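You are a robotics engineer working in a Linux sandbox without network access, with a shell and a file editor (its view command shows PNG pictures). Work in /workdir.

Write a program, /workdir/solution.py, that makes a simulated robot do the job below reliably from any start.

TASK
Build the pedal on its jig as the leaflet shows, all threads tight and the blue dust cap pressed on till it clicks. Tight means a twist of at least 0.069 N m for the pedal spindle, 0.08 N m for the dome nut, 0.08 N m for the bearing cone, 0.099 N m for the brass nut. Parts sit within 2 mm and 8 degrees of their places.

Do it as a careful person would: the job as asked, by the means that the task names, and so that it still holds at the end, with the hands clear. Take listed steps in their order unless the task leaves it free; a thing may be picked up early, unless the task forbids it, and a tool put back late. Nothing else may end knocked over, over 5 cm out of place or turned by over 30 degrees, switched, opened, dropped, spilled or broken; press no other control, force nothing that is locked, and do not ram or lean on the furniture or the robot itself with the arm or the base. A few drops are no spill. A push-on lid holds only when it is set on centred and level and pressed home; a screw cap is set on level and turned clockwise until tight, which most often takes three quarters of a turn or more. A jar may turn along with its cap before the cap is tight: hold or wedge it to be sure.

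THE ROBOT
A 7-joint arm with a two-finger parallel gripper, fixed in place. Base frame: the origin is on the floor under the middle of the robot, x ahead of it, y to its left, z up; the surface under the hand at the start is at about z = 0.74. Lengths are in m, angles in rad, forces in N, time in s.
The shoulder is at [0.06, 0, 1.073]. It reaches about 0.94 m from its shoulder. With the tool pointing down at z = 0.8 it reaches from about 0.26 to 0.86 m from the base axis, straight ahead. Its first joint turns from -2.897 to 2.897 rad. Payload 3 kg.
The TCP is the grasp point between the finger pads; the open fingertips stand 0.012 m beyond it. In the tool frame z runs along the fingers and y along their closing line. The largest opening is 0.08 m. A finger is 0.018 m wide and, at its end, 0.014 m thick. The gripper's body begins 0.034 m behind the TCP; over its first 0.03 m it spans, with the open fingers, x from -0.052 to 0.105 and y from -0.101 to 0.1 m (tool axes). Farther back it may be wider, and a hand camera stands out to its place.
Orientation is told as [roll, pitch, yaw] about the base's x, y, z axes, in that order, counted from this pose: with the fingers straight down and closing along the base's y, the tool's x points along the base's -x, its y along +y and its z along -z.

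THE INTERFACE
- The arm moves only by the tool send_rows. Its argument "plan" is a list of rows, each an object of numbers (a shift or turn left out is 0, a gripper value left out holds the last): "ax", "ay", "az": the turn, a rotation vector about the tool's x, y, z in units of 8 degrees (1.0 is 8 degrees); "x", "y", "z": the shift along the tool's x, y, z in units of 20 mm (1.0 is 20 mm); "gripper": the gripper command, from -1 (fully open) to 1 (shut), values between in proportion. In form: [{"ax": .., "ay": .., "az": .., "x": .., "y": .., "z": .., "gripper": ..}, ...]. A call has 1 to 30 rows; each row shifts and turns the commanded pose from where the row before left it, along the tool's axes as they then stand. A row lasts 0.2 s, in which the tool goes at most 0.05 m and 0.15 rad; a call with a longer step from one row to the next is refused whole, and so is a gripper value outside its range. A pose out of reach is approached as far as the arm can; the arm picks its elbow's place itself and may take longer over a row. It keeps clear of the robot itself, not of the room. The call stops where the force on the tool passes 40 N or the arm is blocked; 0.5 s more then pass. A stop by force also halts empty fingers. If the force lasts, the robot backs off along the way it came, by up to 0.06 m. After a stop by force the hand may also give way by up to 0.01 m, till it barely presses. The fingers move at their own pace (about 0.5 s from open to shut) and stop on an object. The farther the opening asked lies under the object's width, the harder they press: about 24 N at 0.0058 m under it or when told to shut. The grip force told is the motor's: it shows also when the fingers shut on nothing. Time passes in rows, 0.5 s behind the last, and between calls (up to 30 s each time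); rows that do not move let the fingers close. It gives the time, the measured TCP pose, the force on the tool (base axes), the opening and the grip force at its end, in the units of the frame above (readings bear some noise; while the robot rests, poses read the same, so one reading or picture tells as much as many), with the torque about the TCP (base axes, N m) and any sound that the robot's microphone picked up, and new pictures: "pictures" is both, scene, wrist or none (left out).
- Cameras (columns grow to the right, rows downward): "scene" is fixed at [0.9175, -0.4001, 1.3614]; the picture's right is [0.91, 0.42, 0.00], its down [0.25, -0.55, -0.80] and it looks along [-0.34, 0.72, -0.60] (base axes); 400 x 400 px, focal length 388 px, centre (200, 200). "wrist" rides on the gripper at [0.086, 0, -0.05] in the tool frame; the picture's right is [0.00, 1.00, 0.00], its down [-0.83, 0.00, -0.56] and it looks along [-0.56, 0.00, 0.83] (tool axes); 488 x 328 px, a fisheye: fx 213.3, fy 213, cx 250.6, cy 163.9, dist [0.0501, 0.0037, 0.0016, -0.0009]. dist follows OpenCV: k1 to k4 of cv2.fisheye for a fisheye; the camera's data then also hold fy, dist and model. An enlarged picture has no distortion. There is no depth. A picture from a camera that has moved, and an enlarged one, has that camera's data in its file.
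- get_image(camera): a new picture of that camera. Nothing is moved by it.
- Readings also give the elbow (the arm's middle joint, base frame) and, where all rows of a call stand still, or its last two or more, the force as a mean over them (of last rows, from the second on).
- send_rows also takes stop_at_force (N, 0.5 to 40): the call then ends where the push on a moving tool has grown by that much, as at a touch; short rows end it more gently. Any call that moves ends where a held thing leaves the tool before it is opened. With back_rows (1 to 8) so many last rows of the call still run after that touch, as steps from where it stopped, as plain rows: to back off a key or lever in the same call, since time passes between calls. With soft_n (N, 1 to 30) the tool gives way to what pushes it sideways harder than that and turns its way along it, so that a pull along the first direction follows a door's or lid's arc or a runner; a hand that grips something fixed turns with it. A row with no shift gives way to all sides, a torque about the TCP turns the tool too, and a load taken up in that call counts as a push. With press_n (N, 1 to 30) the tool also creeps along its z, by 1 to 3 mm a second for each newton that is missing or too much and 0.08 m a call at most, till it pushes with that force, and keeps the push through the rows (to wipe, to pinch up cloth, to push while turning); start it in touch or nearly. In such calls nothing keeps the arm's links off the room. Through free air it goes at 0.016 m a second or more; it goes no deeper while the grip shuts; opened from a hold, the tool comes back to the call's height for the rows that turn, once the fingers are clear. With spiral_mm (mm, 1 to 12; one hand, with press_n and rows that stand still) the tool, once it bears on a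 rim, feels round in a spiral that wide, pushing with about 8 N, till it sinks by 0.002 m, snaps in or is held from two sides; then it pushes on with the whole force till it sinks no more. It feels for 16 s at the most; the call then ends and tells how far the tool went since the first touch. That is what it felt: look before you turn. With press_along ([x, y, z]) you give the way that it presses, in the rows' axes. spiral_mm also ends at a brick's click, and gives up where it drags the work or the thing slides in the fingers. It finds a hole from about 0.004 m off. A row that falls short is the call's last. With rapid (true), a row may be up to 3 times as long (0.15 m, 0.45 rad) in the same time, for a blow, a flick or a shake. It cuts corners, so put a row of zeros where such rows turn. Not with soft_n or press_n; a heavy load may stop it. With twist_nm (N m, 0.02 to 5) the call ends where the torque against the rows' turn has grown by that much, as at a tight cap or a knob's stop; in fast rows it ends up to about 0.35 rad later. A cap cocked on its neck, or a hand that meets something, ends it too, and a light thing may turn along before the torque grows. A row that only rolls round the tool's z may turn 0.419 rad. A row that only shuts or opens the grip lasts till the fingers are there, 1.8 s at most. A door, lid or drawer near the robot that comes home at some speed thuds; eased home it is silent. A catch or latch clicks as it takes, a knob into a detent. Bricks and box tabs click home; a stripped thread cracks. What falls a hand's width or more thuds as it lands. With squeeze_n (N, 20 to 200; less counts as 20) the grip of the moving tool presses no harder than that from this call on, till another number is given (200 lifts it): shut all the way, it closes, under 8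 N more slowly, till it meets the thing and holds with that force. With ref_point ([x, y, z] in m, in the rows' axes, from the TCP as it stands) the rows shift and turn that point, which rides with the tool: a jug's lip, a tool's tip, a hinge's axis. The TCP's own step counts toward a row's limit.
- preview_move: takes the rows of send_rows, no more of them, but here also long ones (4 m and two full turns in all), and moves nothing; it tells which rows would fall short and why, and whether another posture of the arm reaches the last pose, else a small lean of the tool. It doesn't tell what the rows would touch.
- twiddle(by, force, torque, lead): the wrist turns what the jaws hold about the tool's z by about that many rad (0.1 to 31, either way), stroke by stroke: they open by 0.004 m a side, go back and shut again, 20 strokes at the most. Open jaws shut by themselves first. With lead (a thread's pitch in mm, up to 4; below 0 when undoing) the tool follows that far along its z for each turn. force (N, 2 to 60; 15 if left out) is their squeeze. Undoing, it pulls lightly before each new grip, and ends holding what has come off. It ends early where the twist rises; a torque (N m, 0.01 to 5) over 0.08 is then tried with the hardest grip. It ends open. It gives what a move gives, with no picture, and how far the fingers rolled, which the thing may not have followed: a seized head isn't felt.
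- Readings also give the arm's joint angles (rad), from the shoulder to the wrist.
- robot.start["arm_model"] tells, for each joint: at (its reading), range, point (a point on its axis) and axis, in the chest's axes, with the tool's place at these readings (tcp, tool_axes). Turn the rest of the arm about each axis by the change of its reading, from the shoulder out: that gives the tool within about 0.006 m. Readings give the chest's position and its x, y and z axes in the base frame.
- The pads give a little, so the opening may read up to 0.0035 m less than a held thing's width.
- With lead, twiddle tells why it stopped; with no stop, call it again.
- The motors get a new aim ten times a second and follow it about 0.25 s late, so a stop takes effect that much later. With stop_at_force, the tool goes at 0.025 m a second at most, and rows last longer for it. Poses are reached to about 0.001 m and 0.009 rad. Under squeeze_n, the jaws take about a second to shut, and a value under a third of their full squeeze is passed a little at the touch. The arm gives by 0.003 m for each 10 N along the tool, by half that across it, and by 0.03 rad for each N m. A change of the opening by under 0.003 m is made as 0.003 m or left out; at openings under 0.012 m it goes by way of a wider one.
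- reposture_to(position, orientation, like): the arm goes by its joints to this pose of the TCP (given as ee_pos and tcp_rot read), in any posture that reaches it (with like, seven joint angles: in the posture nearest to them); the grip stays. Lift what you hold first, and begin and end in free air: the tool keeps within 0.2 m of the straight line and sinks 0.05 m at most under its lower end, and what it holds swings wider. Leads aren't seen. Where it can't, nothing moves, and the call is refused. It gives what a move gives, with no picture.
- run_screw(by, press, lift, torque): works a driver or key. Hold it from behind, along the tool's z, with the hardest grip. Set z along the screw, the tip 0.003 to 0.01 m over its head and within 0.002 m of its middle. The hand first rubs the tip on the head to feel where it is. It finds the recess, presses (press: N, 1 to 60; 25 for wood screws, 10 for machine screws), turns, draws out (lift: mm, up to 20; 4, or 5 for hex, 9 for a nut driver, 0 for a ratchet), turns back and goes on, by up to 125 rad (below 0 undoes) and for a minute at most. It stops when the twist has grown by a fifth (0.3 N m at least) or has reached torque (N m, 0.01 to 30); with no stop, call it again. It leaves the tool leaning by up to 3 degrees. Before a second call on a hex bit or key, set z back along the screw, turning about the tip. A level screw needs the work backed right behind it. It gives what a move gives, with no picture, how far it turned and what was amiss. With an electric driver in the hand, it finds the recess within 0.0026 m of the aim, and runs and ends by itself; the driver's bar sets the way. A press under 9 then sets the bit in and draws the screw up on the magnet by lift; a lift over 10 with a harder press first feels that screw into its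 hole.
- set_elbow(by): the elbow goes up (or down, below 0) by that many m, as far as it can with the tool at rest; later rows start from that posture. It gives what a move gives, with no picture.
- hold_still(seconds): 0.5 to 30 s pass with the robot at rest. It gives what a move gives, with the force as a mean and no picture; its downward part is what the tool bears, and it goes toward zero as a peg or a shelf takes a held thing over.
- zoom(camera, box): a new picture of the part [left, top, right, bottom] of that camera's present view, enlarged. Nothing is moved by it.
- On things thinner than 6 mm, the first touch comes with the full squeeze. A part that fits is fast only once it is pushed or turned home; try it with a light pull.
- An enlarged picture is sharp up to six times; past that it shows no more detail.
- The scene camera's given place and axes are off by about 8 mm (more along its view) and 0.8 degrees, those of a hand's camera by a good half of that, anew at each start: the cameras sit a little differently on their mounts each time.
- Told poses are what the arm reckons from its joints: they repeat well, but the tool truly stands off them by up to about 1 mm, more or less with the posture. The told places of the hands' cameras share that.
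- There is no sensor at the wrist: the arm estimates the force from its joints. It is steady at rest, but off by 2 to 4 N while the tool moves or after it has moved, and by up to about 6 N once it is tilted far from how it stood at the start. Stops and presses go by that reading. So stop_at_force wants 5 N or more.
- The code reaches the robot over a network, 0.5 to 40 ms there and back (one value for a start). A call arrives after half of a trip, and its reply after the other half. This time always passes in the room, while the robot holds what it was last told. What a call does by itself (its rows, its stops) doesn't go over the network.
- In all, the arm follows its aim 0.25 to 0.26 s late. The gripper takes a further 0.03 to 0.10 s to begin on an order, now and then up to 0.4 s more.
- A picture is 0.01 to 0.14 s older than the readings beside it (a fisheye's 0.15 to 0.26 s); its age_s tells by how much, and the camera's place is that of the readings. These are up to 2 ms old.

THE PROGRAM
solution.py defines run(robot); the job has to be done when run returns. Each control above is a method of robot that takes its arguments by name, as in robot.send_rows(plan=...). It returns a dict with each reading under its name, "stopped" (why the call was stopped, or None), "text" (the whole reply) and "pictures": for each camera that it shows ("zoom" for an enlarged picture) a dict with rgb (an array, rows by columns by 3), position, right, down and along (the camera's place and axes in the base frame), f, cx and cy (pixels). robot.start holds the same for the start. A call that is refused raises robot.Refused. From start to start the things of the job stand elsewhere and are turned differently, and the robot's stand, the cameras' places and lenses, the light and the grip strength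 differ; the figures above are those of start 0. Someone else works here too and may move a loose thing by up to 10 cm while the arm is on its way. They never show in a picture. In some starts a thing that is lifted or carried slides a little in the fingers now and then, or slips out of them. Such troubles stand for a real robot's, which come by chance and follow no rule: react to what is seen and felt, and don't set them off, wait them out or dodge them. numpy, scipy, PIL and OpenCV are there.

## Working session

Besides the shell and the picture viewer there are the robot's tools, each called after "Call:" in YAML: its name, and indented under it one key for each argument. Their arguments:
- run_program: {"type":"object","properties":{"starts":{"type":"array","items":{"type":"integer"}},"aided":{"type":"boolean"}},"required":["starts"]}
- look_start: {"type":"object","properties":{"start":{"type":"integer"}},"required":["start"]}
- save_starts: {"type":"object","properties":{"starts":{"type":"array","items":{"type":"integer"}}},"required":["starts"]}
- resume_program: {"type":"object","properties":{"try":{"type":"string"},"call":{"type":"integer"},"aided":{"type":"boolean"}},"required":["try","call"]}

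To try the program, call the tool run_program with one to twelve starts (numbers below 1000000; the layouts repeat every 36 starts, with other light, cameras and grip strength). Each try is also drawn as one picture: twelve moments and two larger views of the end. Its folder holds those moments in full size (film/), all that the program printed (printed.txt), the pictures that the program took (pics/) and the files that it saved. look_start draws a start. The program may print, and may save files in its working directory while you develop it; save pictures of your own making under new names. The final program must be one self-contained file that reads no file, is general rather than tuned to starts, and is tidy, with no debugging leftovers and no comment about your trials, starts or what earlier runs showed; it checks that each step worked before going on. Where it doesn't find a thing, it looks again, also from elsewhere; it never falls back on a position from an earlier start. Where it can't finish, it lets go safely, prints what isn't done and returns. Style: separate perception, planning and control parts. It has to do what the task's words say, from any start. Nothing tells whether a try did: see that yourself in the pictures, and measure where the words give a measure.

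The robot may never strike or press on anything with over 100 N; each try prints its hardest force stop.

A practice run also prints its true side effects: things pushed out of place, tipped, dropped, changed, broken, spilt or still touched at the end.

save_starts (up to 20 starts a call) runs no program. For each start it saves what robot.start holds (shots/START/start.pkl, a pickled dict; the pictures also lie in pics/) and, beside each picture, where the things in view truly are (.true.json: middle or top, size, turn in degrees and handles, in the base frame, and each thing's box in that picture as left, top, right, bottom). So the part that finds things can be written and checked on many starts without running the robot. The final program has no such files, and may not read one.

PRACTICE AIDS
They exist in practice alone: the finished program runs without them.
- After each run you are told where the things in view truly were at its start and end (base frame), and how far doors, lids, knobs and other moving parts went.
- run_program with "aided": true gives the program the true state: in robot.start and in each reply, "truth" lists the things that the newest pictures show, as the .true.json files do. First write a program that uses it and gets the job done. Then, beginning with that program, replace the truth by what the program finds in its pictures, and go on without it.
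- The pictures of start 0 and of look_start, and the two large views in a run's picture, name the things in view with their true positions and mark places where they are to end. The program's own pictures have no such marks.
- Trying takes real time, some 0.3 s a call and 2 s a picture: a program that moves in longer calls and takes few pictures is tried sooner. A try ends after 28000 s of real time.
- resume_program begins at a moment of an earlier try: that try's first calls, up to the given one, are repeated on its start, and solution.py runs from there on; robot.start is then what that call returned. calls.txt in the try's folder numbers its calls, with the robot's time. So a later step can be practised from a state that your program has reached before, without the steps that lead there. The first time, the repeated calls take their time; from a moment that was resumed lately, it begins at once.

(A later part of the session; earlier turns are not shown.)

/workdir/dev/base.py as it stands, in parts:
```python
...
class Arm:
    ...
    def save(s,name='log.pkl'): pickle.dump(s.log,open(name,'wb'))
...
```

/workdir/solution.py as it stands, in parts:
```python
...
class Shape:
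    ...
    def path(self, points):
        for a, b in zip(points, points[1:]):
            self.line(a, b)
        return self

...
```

View /tmp/ev057.png

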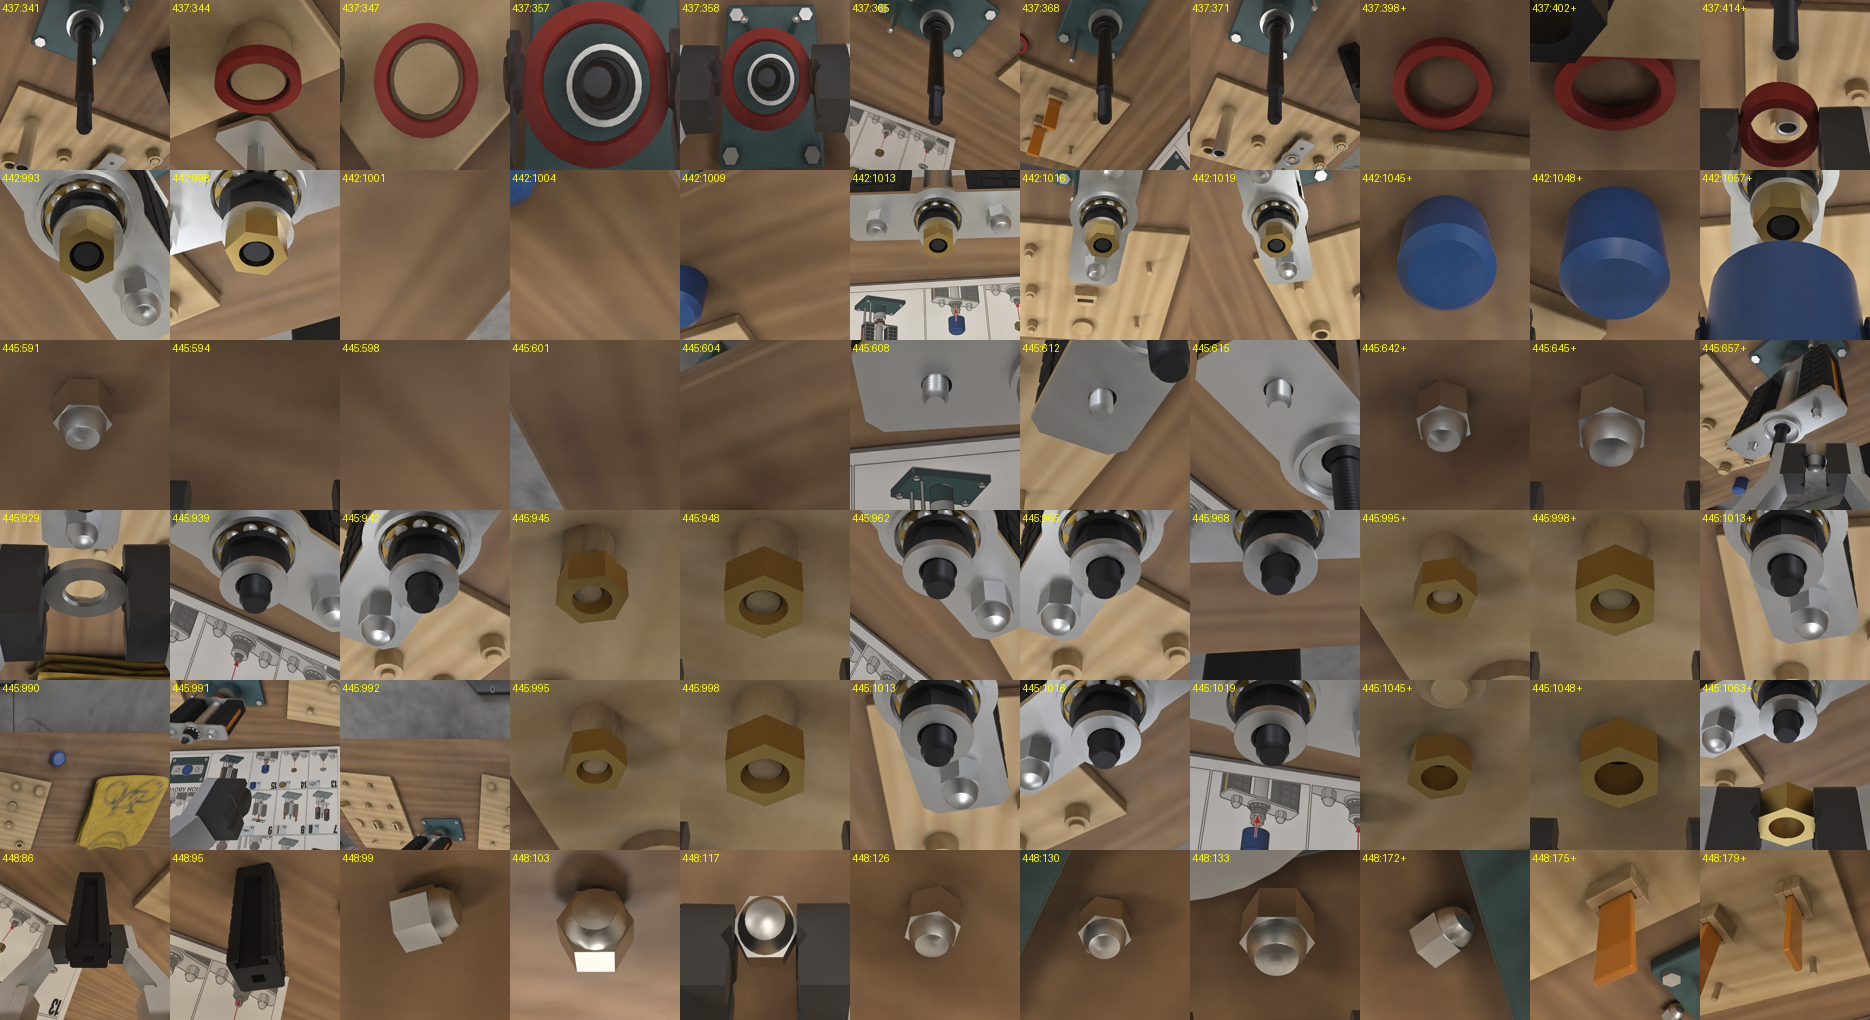

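```bash
cd /workdir && ls runs | sed 's/.*start//' | sort -n | uniq | awk '$1>=454' | tr '\n' ' '; echo
```

```text
1025 1035 1038 1057 1066 1073 1076 1079 
```

Call:
run_program:
  starts: [720,721,722,724,726,727,729,731,738,740,742,743]
  aided: false

```text
start 720: the program ran to its end; ended at 1879 s after 1064 calls; force stops 0; side effects: none; picture: runs/058_start720/film.png
truly, at the start (base frame, m): red seal ring middle [0.394, 0.386, 0.766], turned -51.0 degrees; ball cage middle [0.432, 0.339, 0.764], turned -51.0 degrees; ball cage middle [0.47, 0.292, 0.764], turned -51.0 degrees; rod plate middle [0.611, 0.206, 0.783], turned 101.0 degrees; pedal barrel middle [0.594, 0.418, 0.785], turned -51.0 degrees; rubber block middle [0.733, 0.054, 0.785], turned -12.0 degrees; amber reflector middle [0.759, 0.177, 0.779], turned -45.0 degrees; rubber block middle [0.68, 0.284, 0.785], turned 104.0 degrees; amber reflector middle [0.8, 0.136, 0.779], turned -45.0 degrees; cup plate middle [0.473, 0.372, 0.767], turned -51.0 degrees; cone washer middle [0.758, 0.093, 0.763], turned -45.0 degrees; pedal spindle middle [0.541, 0.484, 0.816], turned -51.0 degrees; dome nut middle [0.684, 0.366, 0.746], turned 118.0 degrees; dome nut middle [0.869, 0.043, 0.746], turned 23.0 degrees; bearing cone middle [0.717, 0.134, 0.766], turned -45.0 degrees; brass nut middle [0.799, 0.052, 0.763], turned -45.0 degrees
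truly, at the end (base frame, m): rod plate middle [0.647, 0.28, 0.843], turned 135.0 degrees; amber reflector middle [0.677, 0.249, 0.846], turned -44.0 degrees; rubber block middle [0.67, 0.256, 0.842], turned -44.0 degrees; cup plate middle [0.647, 0.28, 0.88], turned -46.0 degrees; dome nut middle [0.668, 0.259, 0.886], turned -172.0 degrees; dome nut middle [0.626, 0.301, 0.886], turned -32.0 degrees; blue dust cap middle [0.647, 0.28, 0.894], turned 72.0 degrees; steel parts board middle [0.505, 0.398, 0.754], turned -51.0 degrees; pedal leaflet middle [0.871, 0.457, 0.873], turned -35.0 degrees; rubber parts board middle [0.786, 0.122, 0.753], turned -45.0 degrees
The pedal is built.

start 721: the program ran to its end; ended at 1695 s after 902 calls; force stops 0; side effects: none; picture: runs/058_start721/film.png
truly, at the start (base frame, m): red seal ring middle [0.406, 0.461, 0.766], turned -42.0 degrees; ball cage middle [0.45, 0.421, 0.764], turned -42.0 degrees; ball cage middle [0.495, 0.38, 0.764], turned -42.0 degrees; rod plate middle [0.366, 0.552, 0.783], turned -155.0 degrees; pedal barrel middle [0.598, 0.524, 0.785], turned -42.0 degrees; rubber block middle [0.52, 0.22, 0.775], turned -30.0 degrees; amber reflector middle [0.741, 0.274, 0.779], turned -45.0 degrees; rubber block middle [0.542, 0.31, 0.754], turned 45.0 degrees; amber reflector middle [0.782, 0.233, 0.779], turned -45.0 degrees; cup plate middle [0.485, 0.459, 0.767], turned -42.0 degrees; cone washer middle [0.739, 0.191, 0.763], turned -45.0 degrees; pedal spindle middle [0.535, 0.581, 0.816], turned -42.0 degrees; dome nut middle [0.808, 0.252, 0.756], turned -102.0 degrees; dome nut middle [0.534, 0.264, 0.746], turned -10.0 degrees; bearing cone middle [0.698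, 0.232, 0.766], turned -45.0 degrees; brass nut middle [0.78, 0.149, 0.763], turned -45.0 degrees
truly, at the end (base frame, m): rod plate middle [0.647, 0.35, 0.843], turned 135.0 degrees; pedal barrel middle [0.647, 0.35, 0.842], turned 2.0 degrees; rubber block middle [0.671, 0.327, 0.842], turned -45.0 degrees; amber reflector middle [0.678, 0.319, 0.846], turned -45.0 degrees; rubber block middle [0.623, 0.374, 0.842], turned 135.0 degrees; cup plate middle [0.647, 0.35, 0.88], turned -46.0 degrees; dome nut middle [0.626, 0.372, 0.886], turned 174.0 degrees; dome nut middle [0.668, 0.329, 0.886], turned 178.0 degrees; blue dust cap middle [0.647, 0.35, 0.894], turned 43.0 degrees; steel parts board middle [0.514, 0.491, 0.754], turned -42.0 degrees; pedal leaflet middle [0.777, 0.592, 0.873], turned -40.0 degrees; rubber parts board middle [0.768, 0.219, 0.753], turned -45.0 degrees
The pedal is built.

start 722: the program ran to its end; ended at 1817 s after 989 calls; force stops 0; side effects: none; picture: runs/058_start722/film.png
truly, at the start (base frame, m): red seal ring middle [0.385, 0.413, 0.766], turned -41.0 degrees; ball cage middle [0.43, 0.373, 0.764], turned -41.0 degrees; ball cage middle [0.474, 0.333, 0.764], turned -41.0 degrees; rod plate middle [0.441, 0.602, 0.783], turned 26.0 degrees; pedal barrel middle [0.576, 0.478, 0.785], turned -41.0 degrees; rubber block middle [0.706, 0.407, 0.775], turned -168.0 degrees; amber reflector middle [0.747, 0.224, 0.779], turned -42.0 degrees; rubber block middle [0.568, 0.177, 0.775], turned -71.0 degrees; amber reflector middle [0.79, 0.185, 0.779], turned -42.0 degrees; cup plate middle [0.464, 0.412, 0.767], turned -41.0 degrees; cone washer middle [0.749, 0.14, 0.763], turned -42.0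 degrees; pedal spindle middle [0.512, 0.535, 0.816], turned -41.0 degrees; dome nut middle [0.532, 0.301, 0.746], turned -54.0 degrees; bearing cone middle [0.707, 0.179, 0.766], turned -42.0 degrees; brass nut middle [0.792, 0.101, 0.763], turned -42.0 degrees; blue dust cap middle [0.774, 0.056, 0.764], turned -68.0 degrees
truly, at the end (base frame, m): rod plate middle [0.647, 0.35, 0.843], turned -45.0 degrees; pedal barrel middle [0.647, 0.35, 0.842], turned 2.0 degrees; rubber block middle [0.67, 0.327, 0.842], turned -45.0 degrees; amber reflector middle [0.677, 0.32, 0.846], turned -45.0 degrees; rubber block middle [0.623, 0.373, 0.842], turned 135.0 degrees; cup plate middle [0.647, 0.35, 0.88], turned -46.0 degrees; dome nut middle [0.668, 0.329, 0.886], turned 173.0 degrees; dome nut middle [0.626, 0.371, 0.886], turned -16.0 degrees; blue dust cap middle [0.647, 0.35, 0.894], turned 24.0 degrees; steel parts board middle [0.492, 0.443, 0.754], turned -41.0 degrees; pedal leaflet middle [0.756, 0.612, 0.873], turned -37.0 degrees; rubber parts board middle [0.776, 0.17, 0.753], turned -42.0 degrees
The pedal is built.

start 724: the program ran to its end; ended at 2042 s after 1049 calls; force stops 1, the hardest at 40 N; side effects: none; picture: runs/058_start724/film.png
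truly, at the start (base frame, m): red seal ring middle [0.324, 0.487, 0.766], turned -54.0 degrees; ball cage middle [0.359, 0.438, 0.764], turned -54.0 degrees; ball cage middle [0.394, 0.39, 0.764], turned -54.0 degrees; rod plate middle [0.581, 0.458, 0.792], turned 132.0 degrees; pedal barrel middle [0.525, 0.509, 0.785], turned -54.0 degrees; rubber block middle [0.493, 0.249, 0.775], turned -96.0 degrees; amber reflector middle [0.693, 0.28, 0.779], turned -45.0 degrees; rubber block middle [0.573, 0.317, 0.775], turned -158.0 degrees; amber reflector middle [0.734, 0.239, 0.779], turned -45.0 degrees; cup plate middle [0.401, 0.469, 0.767], turned -54.0 degrees; cone washer middle [0.691, 0.196, 0.763], turned -45.0 degrees; pedal spindle middle [0.476, 0.578, 0.816], turned -54.0 degrees; dome nut middle [0.699, 0.427, 0.746], turned -173.0 degrees; bearing cone middle [0.65, 0.237, 0.766], turned -45.0 degrees; brass nut middle [0.732, 0.155, 0.763], turned -45.0 degrees; blue dust cap middle [0.647, 0.471, 0.754], turned -2.0 degrees
truly, at the end (base frame, m): rod plate middle [0.612, 0.386, 0.843], turned 134.0 degrees; pedal barrel middle [0.611, 0.385, 0.842], turned -10.0 degrees; rubber block middle [0.635, 0.362, 0.842], turned -44.0 degrees; rubber block middle [0.588, 0.409, 0.842], turned 135.0 degrees; amber reflector middle [0.581, 0.416, 0.846], turned -45.0 degrees; cup plate middle [0.612, 0.386, 0.88], turned -47.0 degrees; dome nut middle [0.633, 0.364, 0.886], turned -118.0 degrees; dome nut middle [0.591, 0.407, 0.886], turned 149.0 degrees; blue dust cap middle [0.612, 0.386, 0.894], turned 112.0 degrees; steel parts board middle [0.435, 0.493, 0.754], turned -54.0 degrees; pedal leaflet middle [0.839, 0.523, 0.873], turned -43.0 degrees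; rubber parts board middle [0.72, 0.225, 0.753], turned -45.0 degrees
The pedal is built.

start 726: the program ran to its end; ended at 1441 s after 764 calls; force stops 0; side effects: none; picture: runs/058_start726/film.png
truly, at the start (base frame, m): red seal ring middle [0.335, 0.396, 0.766], turned -55.0 degrees; ball cage middle [0.369, 0.347, 0.764], turned -55.0 degrees; ball cage middle [0.404, 0.298, 0.764], turned -55.0 degrees; rod plate middle [0.604, 0.213, 0.784], turned -180.0 degrees; pedal barrel middle [0.537, 0.414, 0.785], turned -55.0 degrees; rubber block middle [0.695, 0.355, 0.775], turned 122.0 degrees; amber reflector middle [0.731, 0.194, 0.779], turned -43.0 degrees; rubber block middle [0.626, 0.12, 0.785], turned -166.0 degrees; amber reflector middle [0.773, 0.155, 0.779], turned -43.0 degrees; cup plate middle [0.412, 0.376, 0.767], turned -55.0 degrees; pedal spindle middle [0.488, 0.484, 0.816], turned -55.0 degrees; bearing cone middle [0.69, 0.15, 0.766], turned -43.0 degrees; blue dust cap middle [0.879, 0.277, 0.754], turned -108.0 degrees; folded yellow t-shirt middle [0.265, 0.612, 0.771], turned -44.0 degrees; steel parts board middle [0.446, 0.4, 0.754], turned -55.0 degrees; folded yellow t-shirt middle [0.269, 0.622, 0.75], turned -46.0 degrees
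truly, at the end (base frame, m): rod plate middle [0.647, 0.28, 0.843], turned 134.0 degrees; pedal barrel middle [0.647, 0.28, 0.842], turned -11.0 degrees; rubber block middle [0.669, 0.256, 0.842], turned -45.0 degrees; amber reflector middle [0.677, 0.249, 0.846], turned -45.0 degrees; rubber block middle [0.624, 0.304, 0.842], turned 134.0 degrees; cup plate middle [0.647, 0.279, 0.88], turned -45.0 degrees; cone washer middle [0.739, 0.111, 0.763], turned -42.0 degrees; pedal spindle middle [0.647, 0.279, 0.838], turned 44.0 degrees; dome nut middle [0.924, 0.182, 0.746], turned -84.0 degrees; dome nut middle [0.862, 0.104, 0.746], turned -12.0 degrees; bearing cone middle [0.696, 0.15, 0.766], turned -42.0 degrees; brass nut middle [0.782, 0.072, 0.763], turned -42.0 degrees; blue dust cap middle [0.879, 0.277, 0.754], turned -108.0 degrees; rubber parts board middle [0.766, 0.141, 0.753], turned -42.0 degrees
Stopped: the jaws missed the dome nut.
Not done: dome nut, dome nut, cage, cone, washer, brass nut, cap.

start 727: the program ran to its end; ended at 2060 s after 1059 calls; force stops 0; side effects: none; picture: runs/058_start727/film.png
truly, at the start (base frame, m): red seal ring middle [0.809, 0.336, 0.766], turned 180.0 degrees; ball cage middle [0.749, 0.336, 0.764], turned 180.0 degrees; ball cage middle [0.689, 0.337, 0.764], turned 180.0 degrees; rod plate middle [0.87, 0.178, 0.784], turned -55.0 degrees; pedal barrel middle [0.709, 0.161, 0.785], turned 180.0 degrees; rubber block middle [0.493, 0.371, 0.775], turned -127.0 degrees; amber reflector middle [0.416, 0.245, 0.779], turned -179.0 degrees; rubber block middle [0.382, -0.015, 0.775], turned -64.0 degrees; amber reflector middle [0.358, 0.244, 0.779], turned -179.0 degrees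; cup plate middle [0.749, 0.284, 0.767], turned 180.0 degrees; cone washer middle [0.357, 0.304, 0.763], turned -179.0 degrees; pedal spindle middle [0.794, 0.16, 0.816], turned 180.0 degrees; dome nut middle [0.518, 0.25, 0.756], turned -70.0 degrees; dome nut middle [0.276, 0.224, 0.756], turned -61.0 degrees; bearing cone middle [0.415, 0.305, 0.766], turned -179.0 degrees; brass nut middle [0.299, 0.303, 0.763], turned -179.0 degrees
truly, at the end (base frame, m): rod plate middle [0.54, 0.245, 0.843], turned 1.0 degrees; pedal barrel middle [0.54, 0.245, 0.842], turned 117.0 degrees; rubber block middle [0.507, 0.245, 0.842], turned -178.0 degrees; rubber block middle [0.573, 0.245, 0.842], turned 0.0 degrees; amber reflector middle [0.584, 0.245, 0.846], turned -180.0 degrees; cup plate middle [0.54, 0.245, 0.88], turned 180.0 degrees; dome nut middle [0.51, 0.244, 0.886], turned -1.0 degrees; dome nut middle [0.57, 0.246, 0.886], turned 79.0 degrees; blue dust cap middle [0.54, 0.245, 0.894], turned -165.0 degrees; pedal leaflet middle [0.644, 0.004, 0.873], turned -180.0 degrees; steel parts board middle [0.749, 0.242, 0.754], turned 180.0 degrees; rubber parts board middle [0.357, 0.264, 0.753], turned -179.0 degrees
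The pedal is built.

start 729: the program ran to its end; ended at 1766 s after 915 calls; force stops 0; side effects: none; picture: runs/058_start729/film.png
truly, at the start (base frame, m): red seal ring middle [0.286, 0.471, 0.766], turned -54.0 degrees; ball cage middle [0.321, 0.423, 0.764], turned -54.0 degrees; ball cage middle [0.357, 0.374, 0.764], turned -54.0 degrees; rod plate middle [0.411, 0.489, 0.8], turned -54.0 degrees; pedal barrel middle [0.487, 0.495, 0.785], turned -54.0 degrees; rubber block middle [0.476, 0.266, 0.775], turned -22.0 degrees; amber reflector middle [0.655, 0.248, 0.779], turned -47.0 degrees; rubber block middle [0.507, 0.14, 0.753], turned -49.0 degrees; amber reflector middle [0.694, 0.206, 0.779], turned -47.0 degrees; cup plate middle [0.363, 0.453, 0.767], turned -54.0 degrees; cone washer middle [0.651, 0.164, 0.763], turned -47.0 degrees; pedal spindle middle [0.436, 0.563, 0.816], turned -54.0 degrees; dome nut middle [0.462, 0.337, 0.746], turned 36.0 degrees; dome nut middle [0.589, 0.418, 0.746], turned -115.0 degrees; bearing cone middle [0.611, 0.206, 0.766], turned -47.0 degrees; brass nut middle [0.691, 0.122, 0.763], turned -47.0 degrees
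truly, at the end (base frame, m): rod plate middle [0.576, 0.35, 0.843], turned -46.0 degrees; pedal barrel middle [0.576, 0.35, 0.842], turned -8.0 degrees; rubber block middle [0.552, 0.374, 0.842], turned 135.0 degrees; amber reflector middle [0.607, 0.32, 0.846], turned -46.0 degrees; rubber block middle [0.6, 0.327, 0.842], turned -46.0 degrees; cup plate middle [0.577, 0.35, 0.88], turned -46.0 degrees; dome nut middle [0.555, 0.372, 0.886], turned 7.0 degrees; dome nut middle [0.597, 0.329, 0.886], turned 93.0 degrees; blue dust cap middle [0.577, 0.35, 0.894], turned -86.0 degrees; steel parts board middle [0.397, 0.478, 0.754], turned -54.0 degrees; pedal leaflet middle [0.74, 0.586, 0.873], turned -40.0 degrees; rubber parts board middle [0.68, 0.192, 0.753], turned -47.0 degrees
The pedal is built.

start 731: the program ran to its end; ended at 1722 s after 905 calls; force stops 1, the hardest at 40 N; side effects: none; picture: runs/058_start731/film.png
truly, at the start (base frame, m): red seal ring middle [0.343, 0.413, 0.766], turned -45.0 degrees; ball cage middle [0.385, 0.37, 0.764], turned -45.0 degrees; ball cage middle [0.428, 0.328, 0.764], turned -45.0 degrees; rod plate middle [0.272, 0.395, 0.783], turned -38.0 degrees; pedal barrel middle [0.538, 0.467, 0.785], turned -45.0 degrees; rubber block middle [0.502, 0.232, 0.775], turned 88.0 degrees; amber reflector middle [0.701, 0.238, 0.779], turned -40.0 degrees; rubber block middle [0.692, -0.004, 0.775], turned 50.0 degrees; amber reflector middle [0.746, 0.201, 0.779], turned -40.0 degrees; cup plate middle [0.422, 0.407, 0.767], turned -45.0 degrees; cone washer middle [0.707, 0.155, 0.763], turned -40.0 degrees; pedal spindle middle [0.478, 0.527, 0.816], turned -45.0 degrees; dome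 nut middle [0.546, 0.129, 0.746], turned 11.0 degrees; dome nut middle [0.605, 0.248, 0.746], turned 91.0 degrees; bearing cone middle [0.663, 0.192, 0.766], turned -40.0 degrees; brass nut middle [0.752, 0.118, 0.763], turned -40.0 degrees
truly, at the end (base frame, m): rod plate middle [0.612, 0.315, 0.843], turned -46.0 degrees; pedal barrel middle [0.612, 0.315, 0.842], turned -1.0 degrees; rubber block middle [0.635, 0.291, 0.842], turned -45.0 degrees; amber reflector middle [0.642, 0.285, 0.846], turned -45.0 degrees; rubber block middle [0.589, 0.338, 0.842], turned 135.0 degrees; cup plate middle [0.612, 0.315, 0.88], turned -47.0 degrees; dome nut middle [0.633, 0.293, 0.886], turned -114.0 degrees; dome nut middle [0.591, 0.336, 0.886], turned 139.0 degrees; blue dust cap middle [0.612, 0.315, 0.894], turned -48.0 degrees; steel parts board middle [0.452, 0.437, 0.754], turned -45.0 degrees; pedal leaflet middle [0.761, 0.56, 0.873], turned -40.0 degrees; rubber parts board middle [0.733, 0.186, 0.753], turned -40.0 degrees
The pedal is built.

start 738: the program ran to its end; ended at 1632 s after 850 calls; force stops 0; side effects: none; picture: runs/058_start738/film.png
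truly, at the start (base frame, m): red seal ring middle [0.5, 0.079, 0.766], turned -101.0 degrees; ball cage middle [0.488, 0.02, 0.764], turned -101.0 degrees; ball cage middle [0.477, -0.039, 0.764], turned -101.0 degrees; rod plate middle [0.727, -0.2, 0.783], turned -111.0 degrees; pedal barrel middle [0.654, -0.053, 0.785], turned -101.0 degrees; rubber block middle [0.502, -0.166, 0.775], turned 145.0 degrees; amber reflector middle [0.681, -0.332, 0.779], turned -94.0 degrees; rubber block middle [0.495, -0.475, 0.775], turned 102.0 degrees; amber reflector middle [0.677, -0.39, 0.779], turned -94.0 degrees; cup plate middle [0.54, 0.01, 0.767], turned -101.0 degrees; cone washer middle [0.617, -0.386, 0.763], turned -94.0 degrees; pedal spindle middle [0.67, 0.031, 0.816], turned -101.0 degrees; dome nut middle [0.51, -0.282, 0.746], turned -31.0 degrees; dome nut middle [0.673, -0.358, 0.756], turned -82.0 degrees; bearing cone middle [0.621, -0.328, 0.766], turned -94.0 degrees; brass nut middle [0.613, -0.444, 0.763], turned -94.0 degrees
truly, at the end (base frame, m): rod plate middle [0.655, -0.21, 0.843], turned -91.0 degrees; pedal barrel middle [0.655, -0.21, 0.842], turned -42.0 degrees; rubber block middle [0.655, -0.177, 0.842], turned 91.0 degrees; amber reflector middle [0.655, -0.254, 0.846], turned -90.0 degrees; rubber block middle [0.655, -0.243, 0.842], turned -90.0 degrees; cup plate middle [0.655, -0.21, 0.88], turned -91.0 degrees; dome nut middle [0.655, -0.24, 0.886], turned -168.0 degrees; dome nut middle [0.655, -0.18, 0.886], turned 135.0 degrees; blue dust cap middle [0.655, -0.21, 0.894], turned 113.0 degrees; steel parts board middle [0.58, 0.002, 0.754], turned -101.0 degrees; pedal leaflet middle [0.944, -0.209, 0.873], turned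 -94.0 degrees; rubber parts board middle [0.657, -0.389, 0.753], turned -94.0 degrees
The pedal is built.

start 740: the program ran to its end; ended at 1764 s after 915 calls; force stops 0; side effects: none; picture: runs/058_start740/film.png
truly, at the start (base frame, m): red seal ring middle [0.353, 0.315, 0.766], turned -48.0 degrees; ball cage middle [0.393, 0.271, 0.764], turned -48.0 degrees; ball cage middle [0.434, 0.227, 0.764], turned -48.0 degrees; rod plate middle [0.572, 0.153, 0.783], turned 104.0 degrees; pedal barrel middle [0.55, 0.36, 0.785], turned -48.0 degrees; rubber block middle [0.527, 0.074, 0.775], turned -88.0 degrees; amber reflector middle [0.746, 0.103, 0.779], turned -39.0 degrees; rubber block middle [0.684, -0.084, 0.754], turned -81.0 degrees; amber reflector middle [0.791, 0.066, 0.779], turned -39.0 degrees; cup plate middle [0.432, 0.306, 0.767], turned -48.0 degrees; cone washer middle [0.754, 0.02, 0.763], turned -39.0 degrees; pedal spindle middle [0.493, 0.423, 0.816], turned -48.0 degrees; dome nut middle [0.651, -0.035, 0.746], turned 73.0 degrees; dome nut middle [0.884, 0.059, 0.756], turned -154.0 degrees; bearing cone middle [0.708, 0.056, 0.766], turned -39.0 degrees; brass nut middle [0.799, -0.017, 0.763], turned -39.0 degrees
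truly, at the end (base frame, m): rod plate middle [0.647, 0.208, 0.843], turned 136.0 degrees; pedal barrel middle [0.647, 0.208, 0.842], turned 25.0 degrees; rubber block middle [0.67, 0.185, 0.842], turned -44.0 degrees; amber reflector middle [0.677, 0.178, 0.846], turned -44.0 degrees; rubber block middle [0.623, 0.232, 0.842], turned 135.0 degrees; cup plate middle [0.647, 0.208, 0.88], turned -45.0 degrees; dome nut middle [0.668, 0.187, 0.886], turned -59.0 degrees; dome nut middle [0.625, 0.229, 0.886], turned 146.0 degrees; blue dust cap middle [0.647, 0.208, 0.894], turned -106.0 degrees; steel parts board middle [0.463, 0.334, 0.754], turned -48.0 degrees; pedal leaflet middle [0.805, 0.436, 0.873], turned -44.0 degrees; rubber parts board middle [0.779, 0.051, 0.753], turned -39.0 degrees
The pedal is built.

start 742: the program ran to its end; ended at 1642 s after 853 calls; force stops 0; side effects: none; picture: runs/058_start742/film.png
truly, at the start (base frame, m): red seal ring middle [0.364, 0.407, 0.766], turned -49.0 degrees; ball cage middle [0.403, 0.362, 0.764], turned -49.0 degrees; ball cage middle [0.443, 0.317, 0.764], turned -49.0 degrees; rod plate middle [0.373, 0.293, 0.783], turned -12.0 degrees; pedal barrel middle [0.562, 0.448, 0.785], turned -49.0 degrees; rubber block middle [0.634, 0.133, 0.785], turned -143.0 degrees; amber reflector middle [0.723, 0.195, 0.779], turned -43.0 degrees; rubber block middle [0.504, 0.247, 0.775], turned -52.0 degrees; amber reflector middle [0.765, 0.155, 0.779], turned -43.0 degrees; cup plate middle [0.442, 0.396, 0.767], turned -49.0 degrees; cone washer middle [0.724, 0.111, 0.763], turned -43.0 degrees; pedal spindle middle [0.506, 0.512, 0.816], turned -49.0 degrees; bearing cone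 middle [0.682, 0.151, 0.766], turned -43.0 degrees; brass nut middle [0.766, 0.072, 0.763], turned -43.0 degrees; blue dust cap middle [0.58, 0.191, 0.754], turned -159.0 degrees; folded yellow t-shirt middle [0.23, 0.647, 0.771], turned -44.0 degrees
truly, at the end (base frame, m): rod plate middle [0.612, 0.315, 0.843], turned -45.0 degrees; pedal barrel middle [0.612, 0.315, 0.842], turned 10.0 degrees; rubber block middle [0.588, 0.338, 0.842], turned 135.0 degrees; amber reflector middle [0.643, 0.285, 0.846], turned -44.0 degrees; rubber block middle [0.635, 0.292, 0.842], turned -44.0 degrees; cup plate middle [0.612, 0.315, 0.88], turned -47.0 degrees; dome nut middle [0.633, 0.294, 0.886], turned -59.0 degrees; dome nut middle [0.591, 0.336, 0.886], turned 46.0 degrees; blue dust cap middle [0.612, 0.315, 0.894], turned -83.0 degrees; steel parts board middle [0.474, 0.424, 0.754], turned -49.0 degrees; pedal leaflet middle [0.819, 0.513, 0.873], turned -37.0 degrees; rubber parts board middle [0.753, 0.141, 0.753], turned -43.0 degrees
The pedal is built.

start 743: the program ran to its end; ended at 1802 s after 925 calls; force stops 1, the hardest at 40 N; side effects: none; picture: runs/058_start743/film.png
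truly, at the start (base frame, m): red seal ring middle [0.278, 0.421, 0.766], turned -42.0 degrees; ball cage middle [0.322, 0.381, 0.764], turned -42.0 degrees; ball cage middle [0.367, 0.341, 0.764], turned -42.0 degrees; rod plate middle [0.384, 0.626, 0.784], turned 73.0 degrees; pedal barrel middle [0.471, 0.484, 0.785], turned -42.0 degrees; rubber block middle [0.495, 0.107, 0.775], turned 91.0 degrees; amber reflector middle [0.632, 0.223, 0.779], turned -47.0 degrees; rubber block middle [0.612, 0.412, 0.775], turned 154.0 degrees; amber reflector middle [0.672, 0.181, 0.779], turned -47.0 degrees; cup plate middle [0.358, 0.419, 0.767], turned -42.0 degrees; pedal spindle middle [0.408, 0.541, 0.816], turned -42.0 degrees; dome nut middle [0.485, 0.191, 0.746], turned 153.0 degrees; bearing cone middle [0.588, 0.182, 0.766], turned -47.0 degrees; blue dust cap middle [0.665, 0.259, 0.764], turned -94.0 degrees
truly, at the end (base frame, m): rod plate middle [0.541, 0.315, 0.843], turned -45.0 degrees; pedal barrel middle [0.541, 0.315, 0.842], turned 0.0 degrees; rubber block middle [0.565, 0.291, 0.842], turned -43.0 degrees; rubber block middle [0.518, 0.338, 0.842], turned 135.0 degrees; amber reflector middle [0.51, 0.345, 0.846], turned -45.0 degrees; cup plate middle [0.541, 0.315, 0.88], turned -46.0 degrees; dome nut middle [0.52, 0.336, 0.886], turned -35.0 degrees; dome nut middle [0.562, 0.294, 0.886], turned 4.0 degrees; blue dust cap middle [0.541, 0.315, 0.894], turned 11.0 degrees; steel parts board middle [0.386, 0.45, 0.754], turned -42.0 degrees; pedal leaflet middle [0.734, 0.508, 0.873], turned -50.0 degrees; rubber parts board middle [0.657, 0.167, 0.753], turned -47.0 degrees
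The pedal is built.
```

```bash
cd /workdir && cat src/*.py | cmp - solution.py && echo same; cp solution.py /workdir/dev/solution_058.py
cat > /tmp/m2.py <<'E'
import glob,os,re,sys
from PIL import Image, ImageDraw
num=lambda f:int(re.match(r'\d+',os.path.basename(f)).group())
d,a,b=sys.argv[1],int(sys.argv[2]),int(sys.argv[3])
fs=[f for f in sorted(glob.glob(f'{d}/pics/*.png'),key=num) if a<=num(f)<=b]
W=int(sys.argv[4]) if len(sys.argv)>4 else 180
N=1800//W
im=Image.new('RGB',(W*N,W*((len(fs)+N-1)//N)))
dr=ImageDraw.Draw(im)
for k,f in enumerate(fs):
    p=Image.open(f).convert('RGB'); p.thumbnail((W,W))
    im.paste(p,(k%N*W,k//N*W)); dr.text((k%N*W+2,k//N*W+2),str(num(f)),fill=(255,255,0))
im.save('/tmp/m2.png')
E
python3 /tmp/m2.py runs/058_start726 600 900; tail -130 runs/058_start726/calls.txt | awk '{printf "%s:%s:%s ", $1,$2,substr($4,1,4)}'; echo; grep get_image runs/058_start726/calls.txt
```

```text
same
635:1157.9:send 636:1158.9:send 637:1159.6:send 638:1162.0:send 639:1164.2:repo 640:1166.7:send 641:1167.7:hold 642:1167.8:zoom 643:1169.5:send 644:1170.5:hold 645:1170.6:zoom 646:1183.5:send 647:1185.7:repo 648:1188.4:send 649:1189.5:hold 650:1189.5:zoom 651:1190.5:send 652:1191.5:hold 653:1193.6:send 654:1194.5:send 655:1195.8:send 656:1198.4:send 657:1200.6:repo 658:1203.3:send 659:1204.3:hold 660:1204.4:zoom 661:1205.9:send 662:1206.9:hold 663:1206.9:zoom 664:1217.8:send 665:1220.0:repo 666:1222.7:send 667:1223.8:hold 668:1223.8:zoom 669:1224.7:send 670:1225.8:hold 671:1226.5:send 672:1227.5:hold 673:1228.2:send 674:1230.2:send 675:1231.2:send 676:1232.4:send 677:1234.9:send 678:1237.2:repo 679:1239.7:send 680:1240.7:hold 681:1240.8:zoom 682:1242.4:send 683:1243.5:hold 684:1243.5:zoom 685:1255.9:send 686:1258.1:repo 687:1260.8:send 688:1261.8:hold 689:1261.9:zoom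 690:1262.8:send 691:1263.8:hold 692:1266.1:send 693:1267.0:send 694:1268.3:send 695:1270.5:send 696:1272.7:repo 697:1275.4:send 698:1276.5:hold 699:1276.5:zoom 700:1278.2:send 701:1279.2:hold 702:1279.3:zoom 703:1292.0:send 704:1294.2:repo 705:1296.8:send 706:1297.8:hold 707:1297.8:zoom 708:1298.8:send 709:1299.8:hold 710:1301.8:send 711:1302.8:send 712:1303.5:send 713:1305.7:send 714:1307.9:repo 715:1310.5:send 716:1311.5:hold 717:1311.5:zoom 718:1313.2:send 719:1314.3:hold 720:1314.3:zoom 721:1326.9:send 722:1329.1:repo 723:1331.8:send 724:1332.8:hold 725:1332.8:zoom 726:1333.8:send 727:1334.8:hold 728:1337.0:send 729:1337.9:send 730:1338.8:send 731:1341.3:send 732:1343.5:repo 733:1346.1:send 734:1347.1:hold 735:1347.1:zoom 736:1348.8:send 737:1349.8:hold 738:1349.8:zoom 739:1381.0:send 740:1386.8:repo 741:1389.7:send 742:1390.5:send 743:1391.5:hold 744:1398.0:send 745:1398.8:send 746:1399.7:send 747:1400.8:send 748:1402.9:send 749:1403.9:hold 750:1403.9:zoom 751:1417.2:send 752:1422.5:repo 753:1425.0:send 754:1426.1:hold 755:1426.1:zoom 756:1427.0:send 757:1428.1:hold 758:1428.8:send 759:1429.8:hold 760:1430.6:send 761:1432.7:send 762:1433.6:send 763:1434.6:send 764:1440.9:send 
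1 0.0 s get_image
4 4.0 s get_image
8 7.6 s get_image
15 11.0 s get_image
24 14.8 s get_image
102 155.3 s get_image
109 158.9 s get_image
118 162.6 s get_image
```

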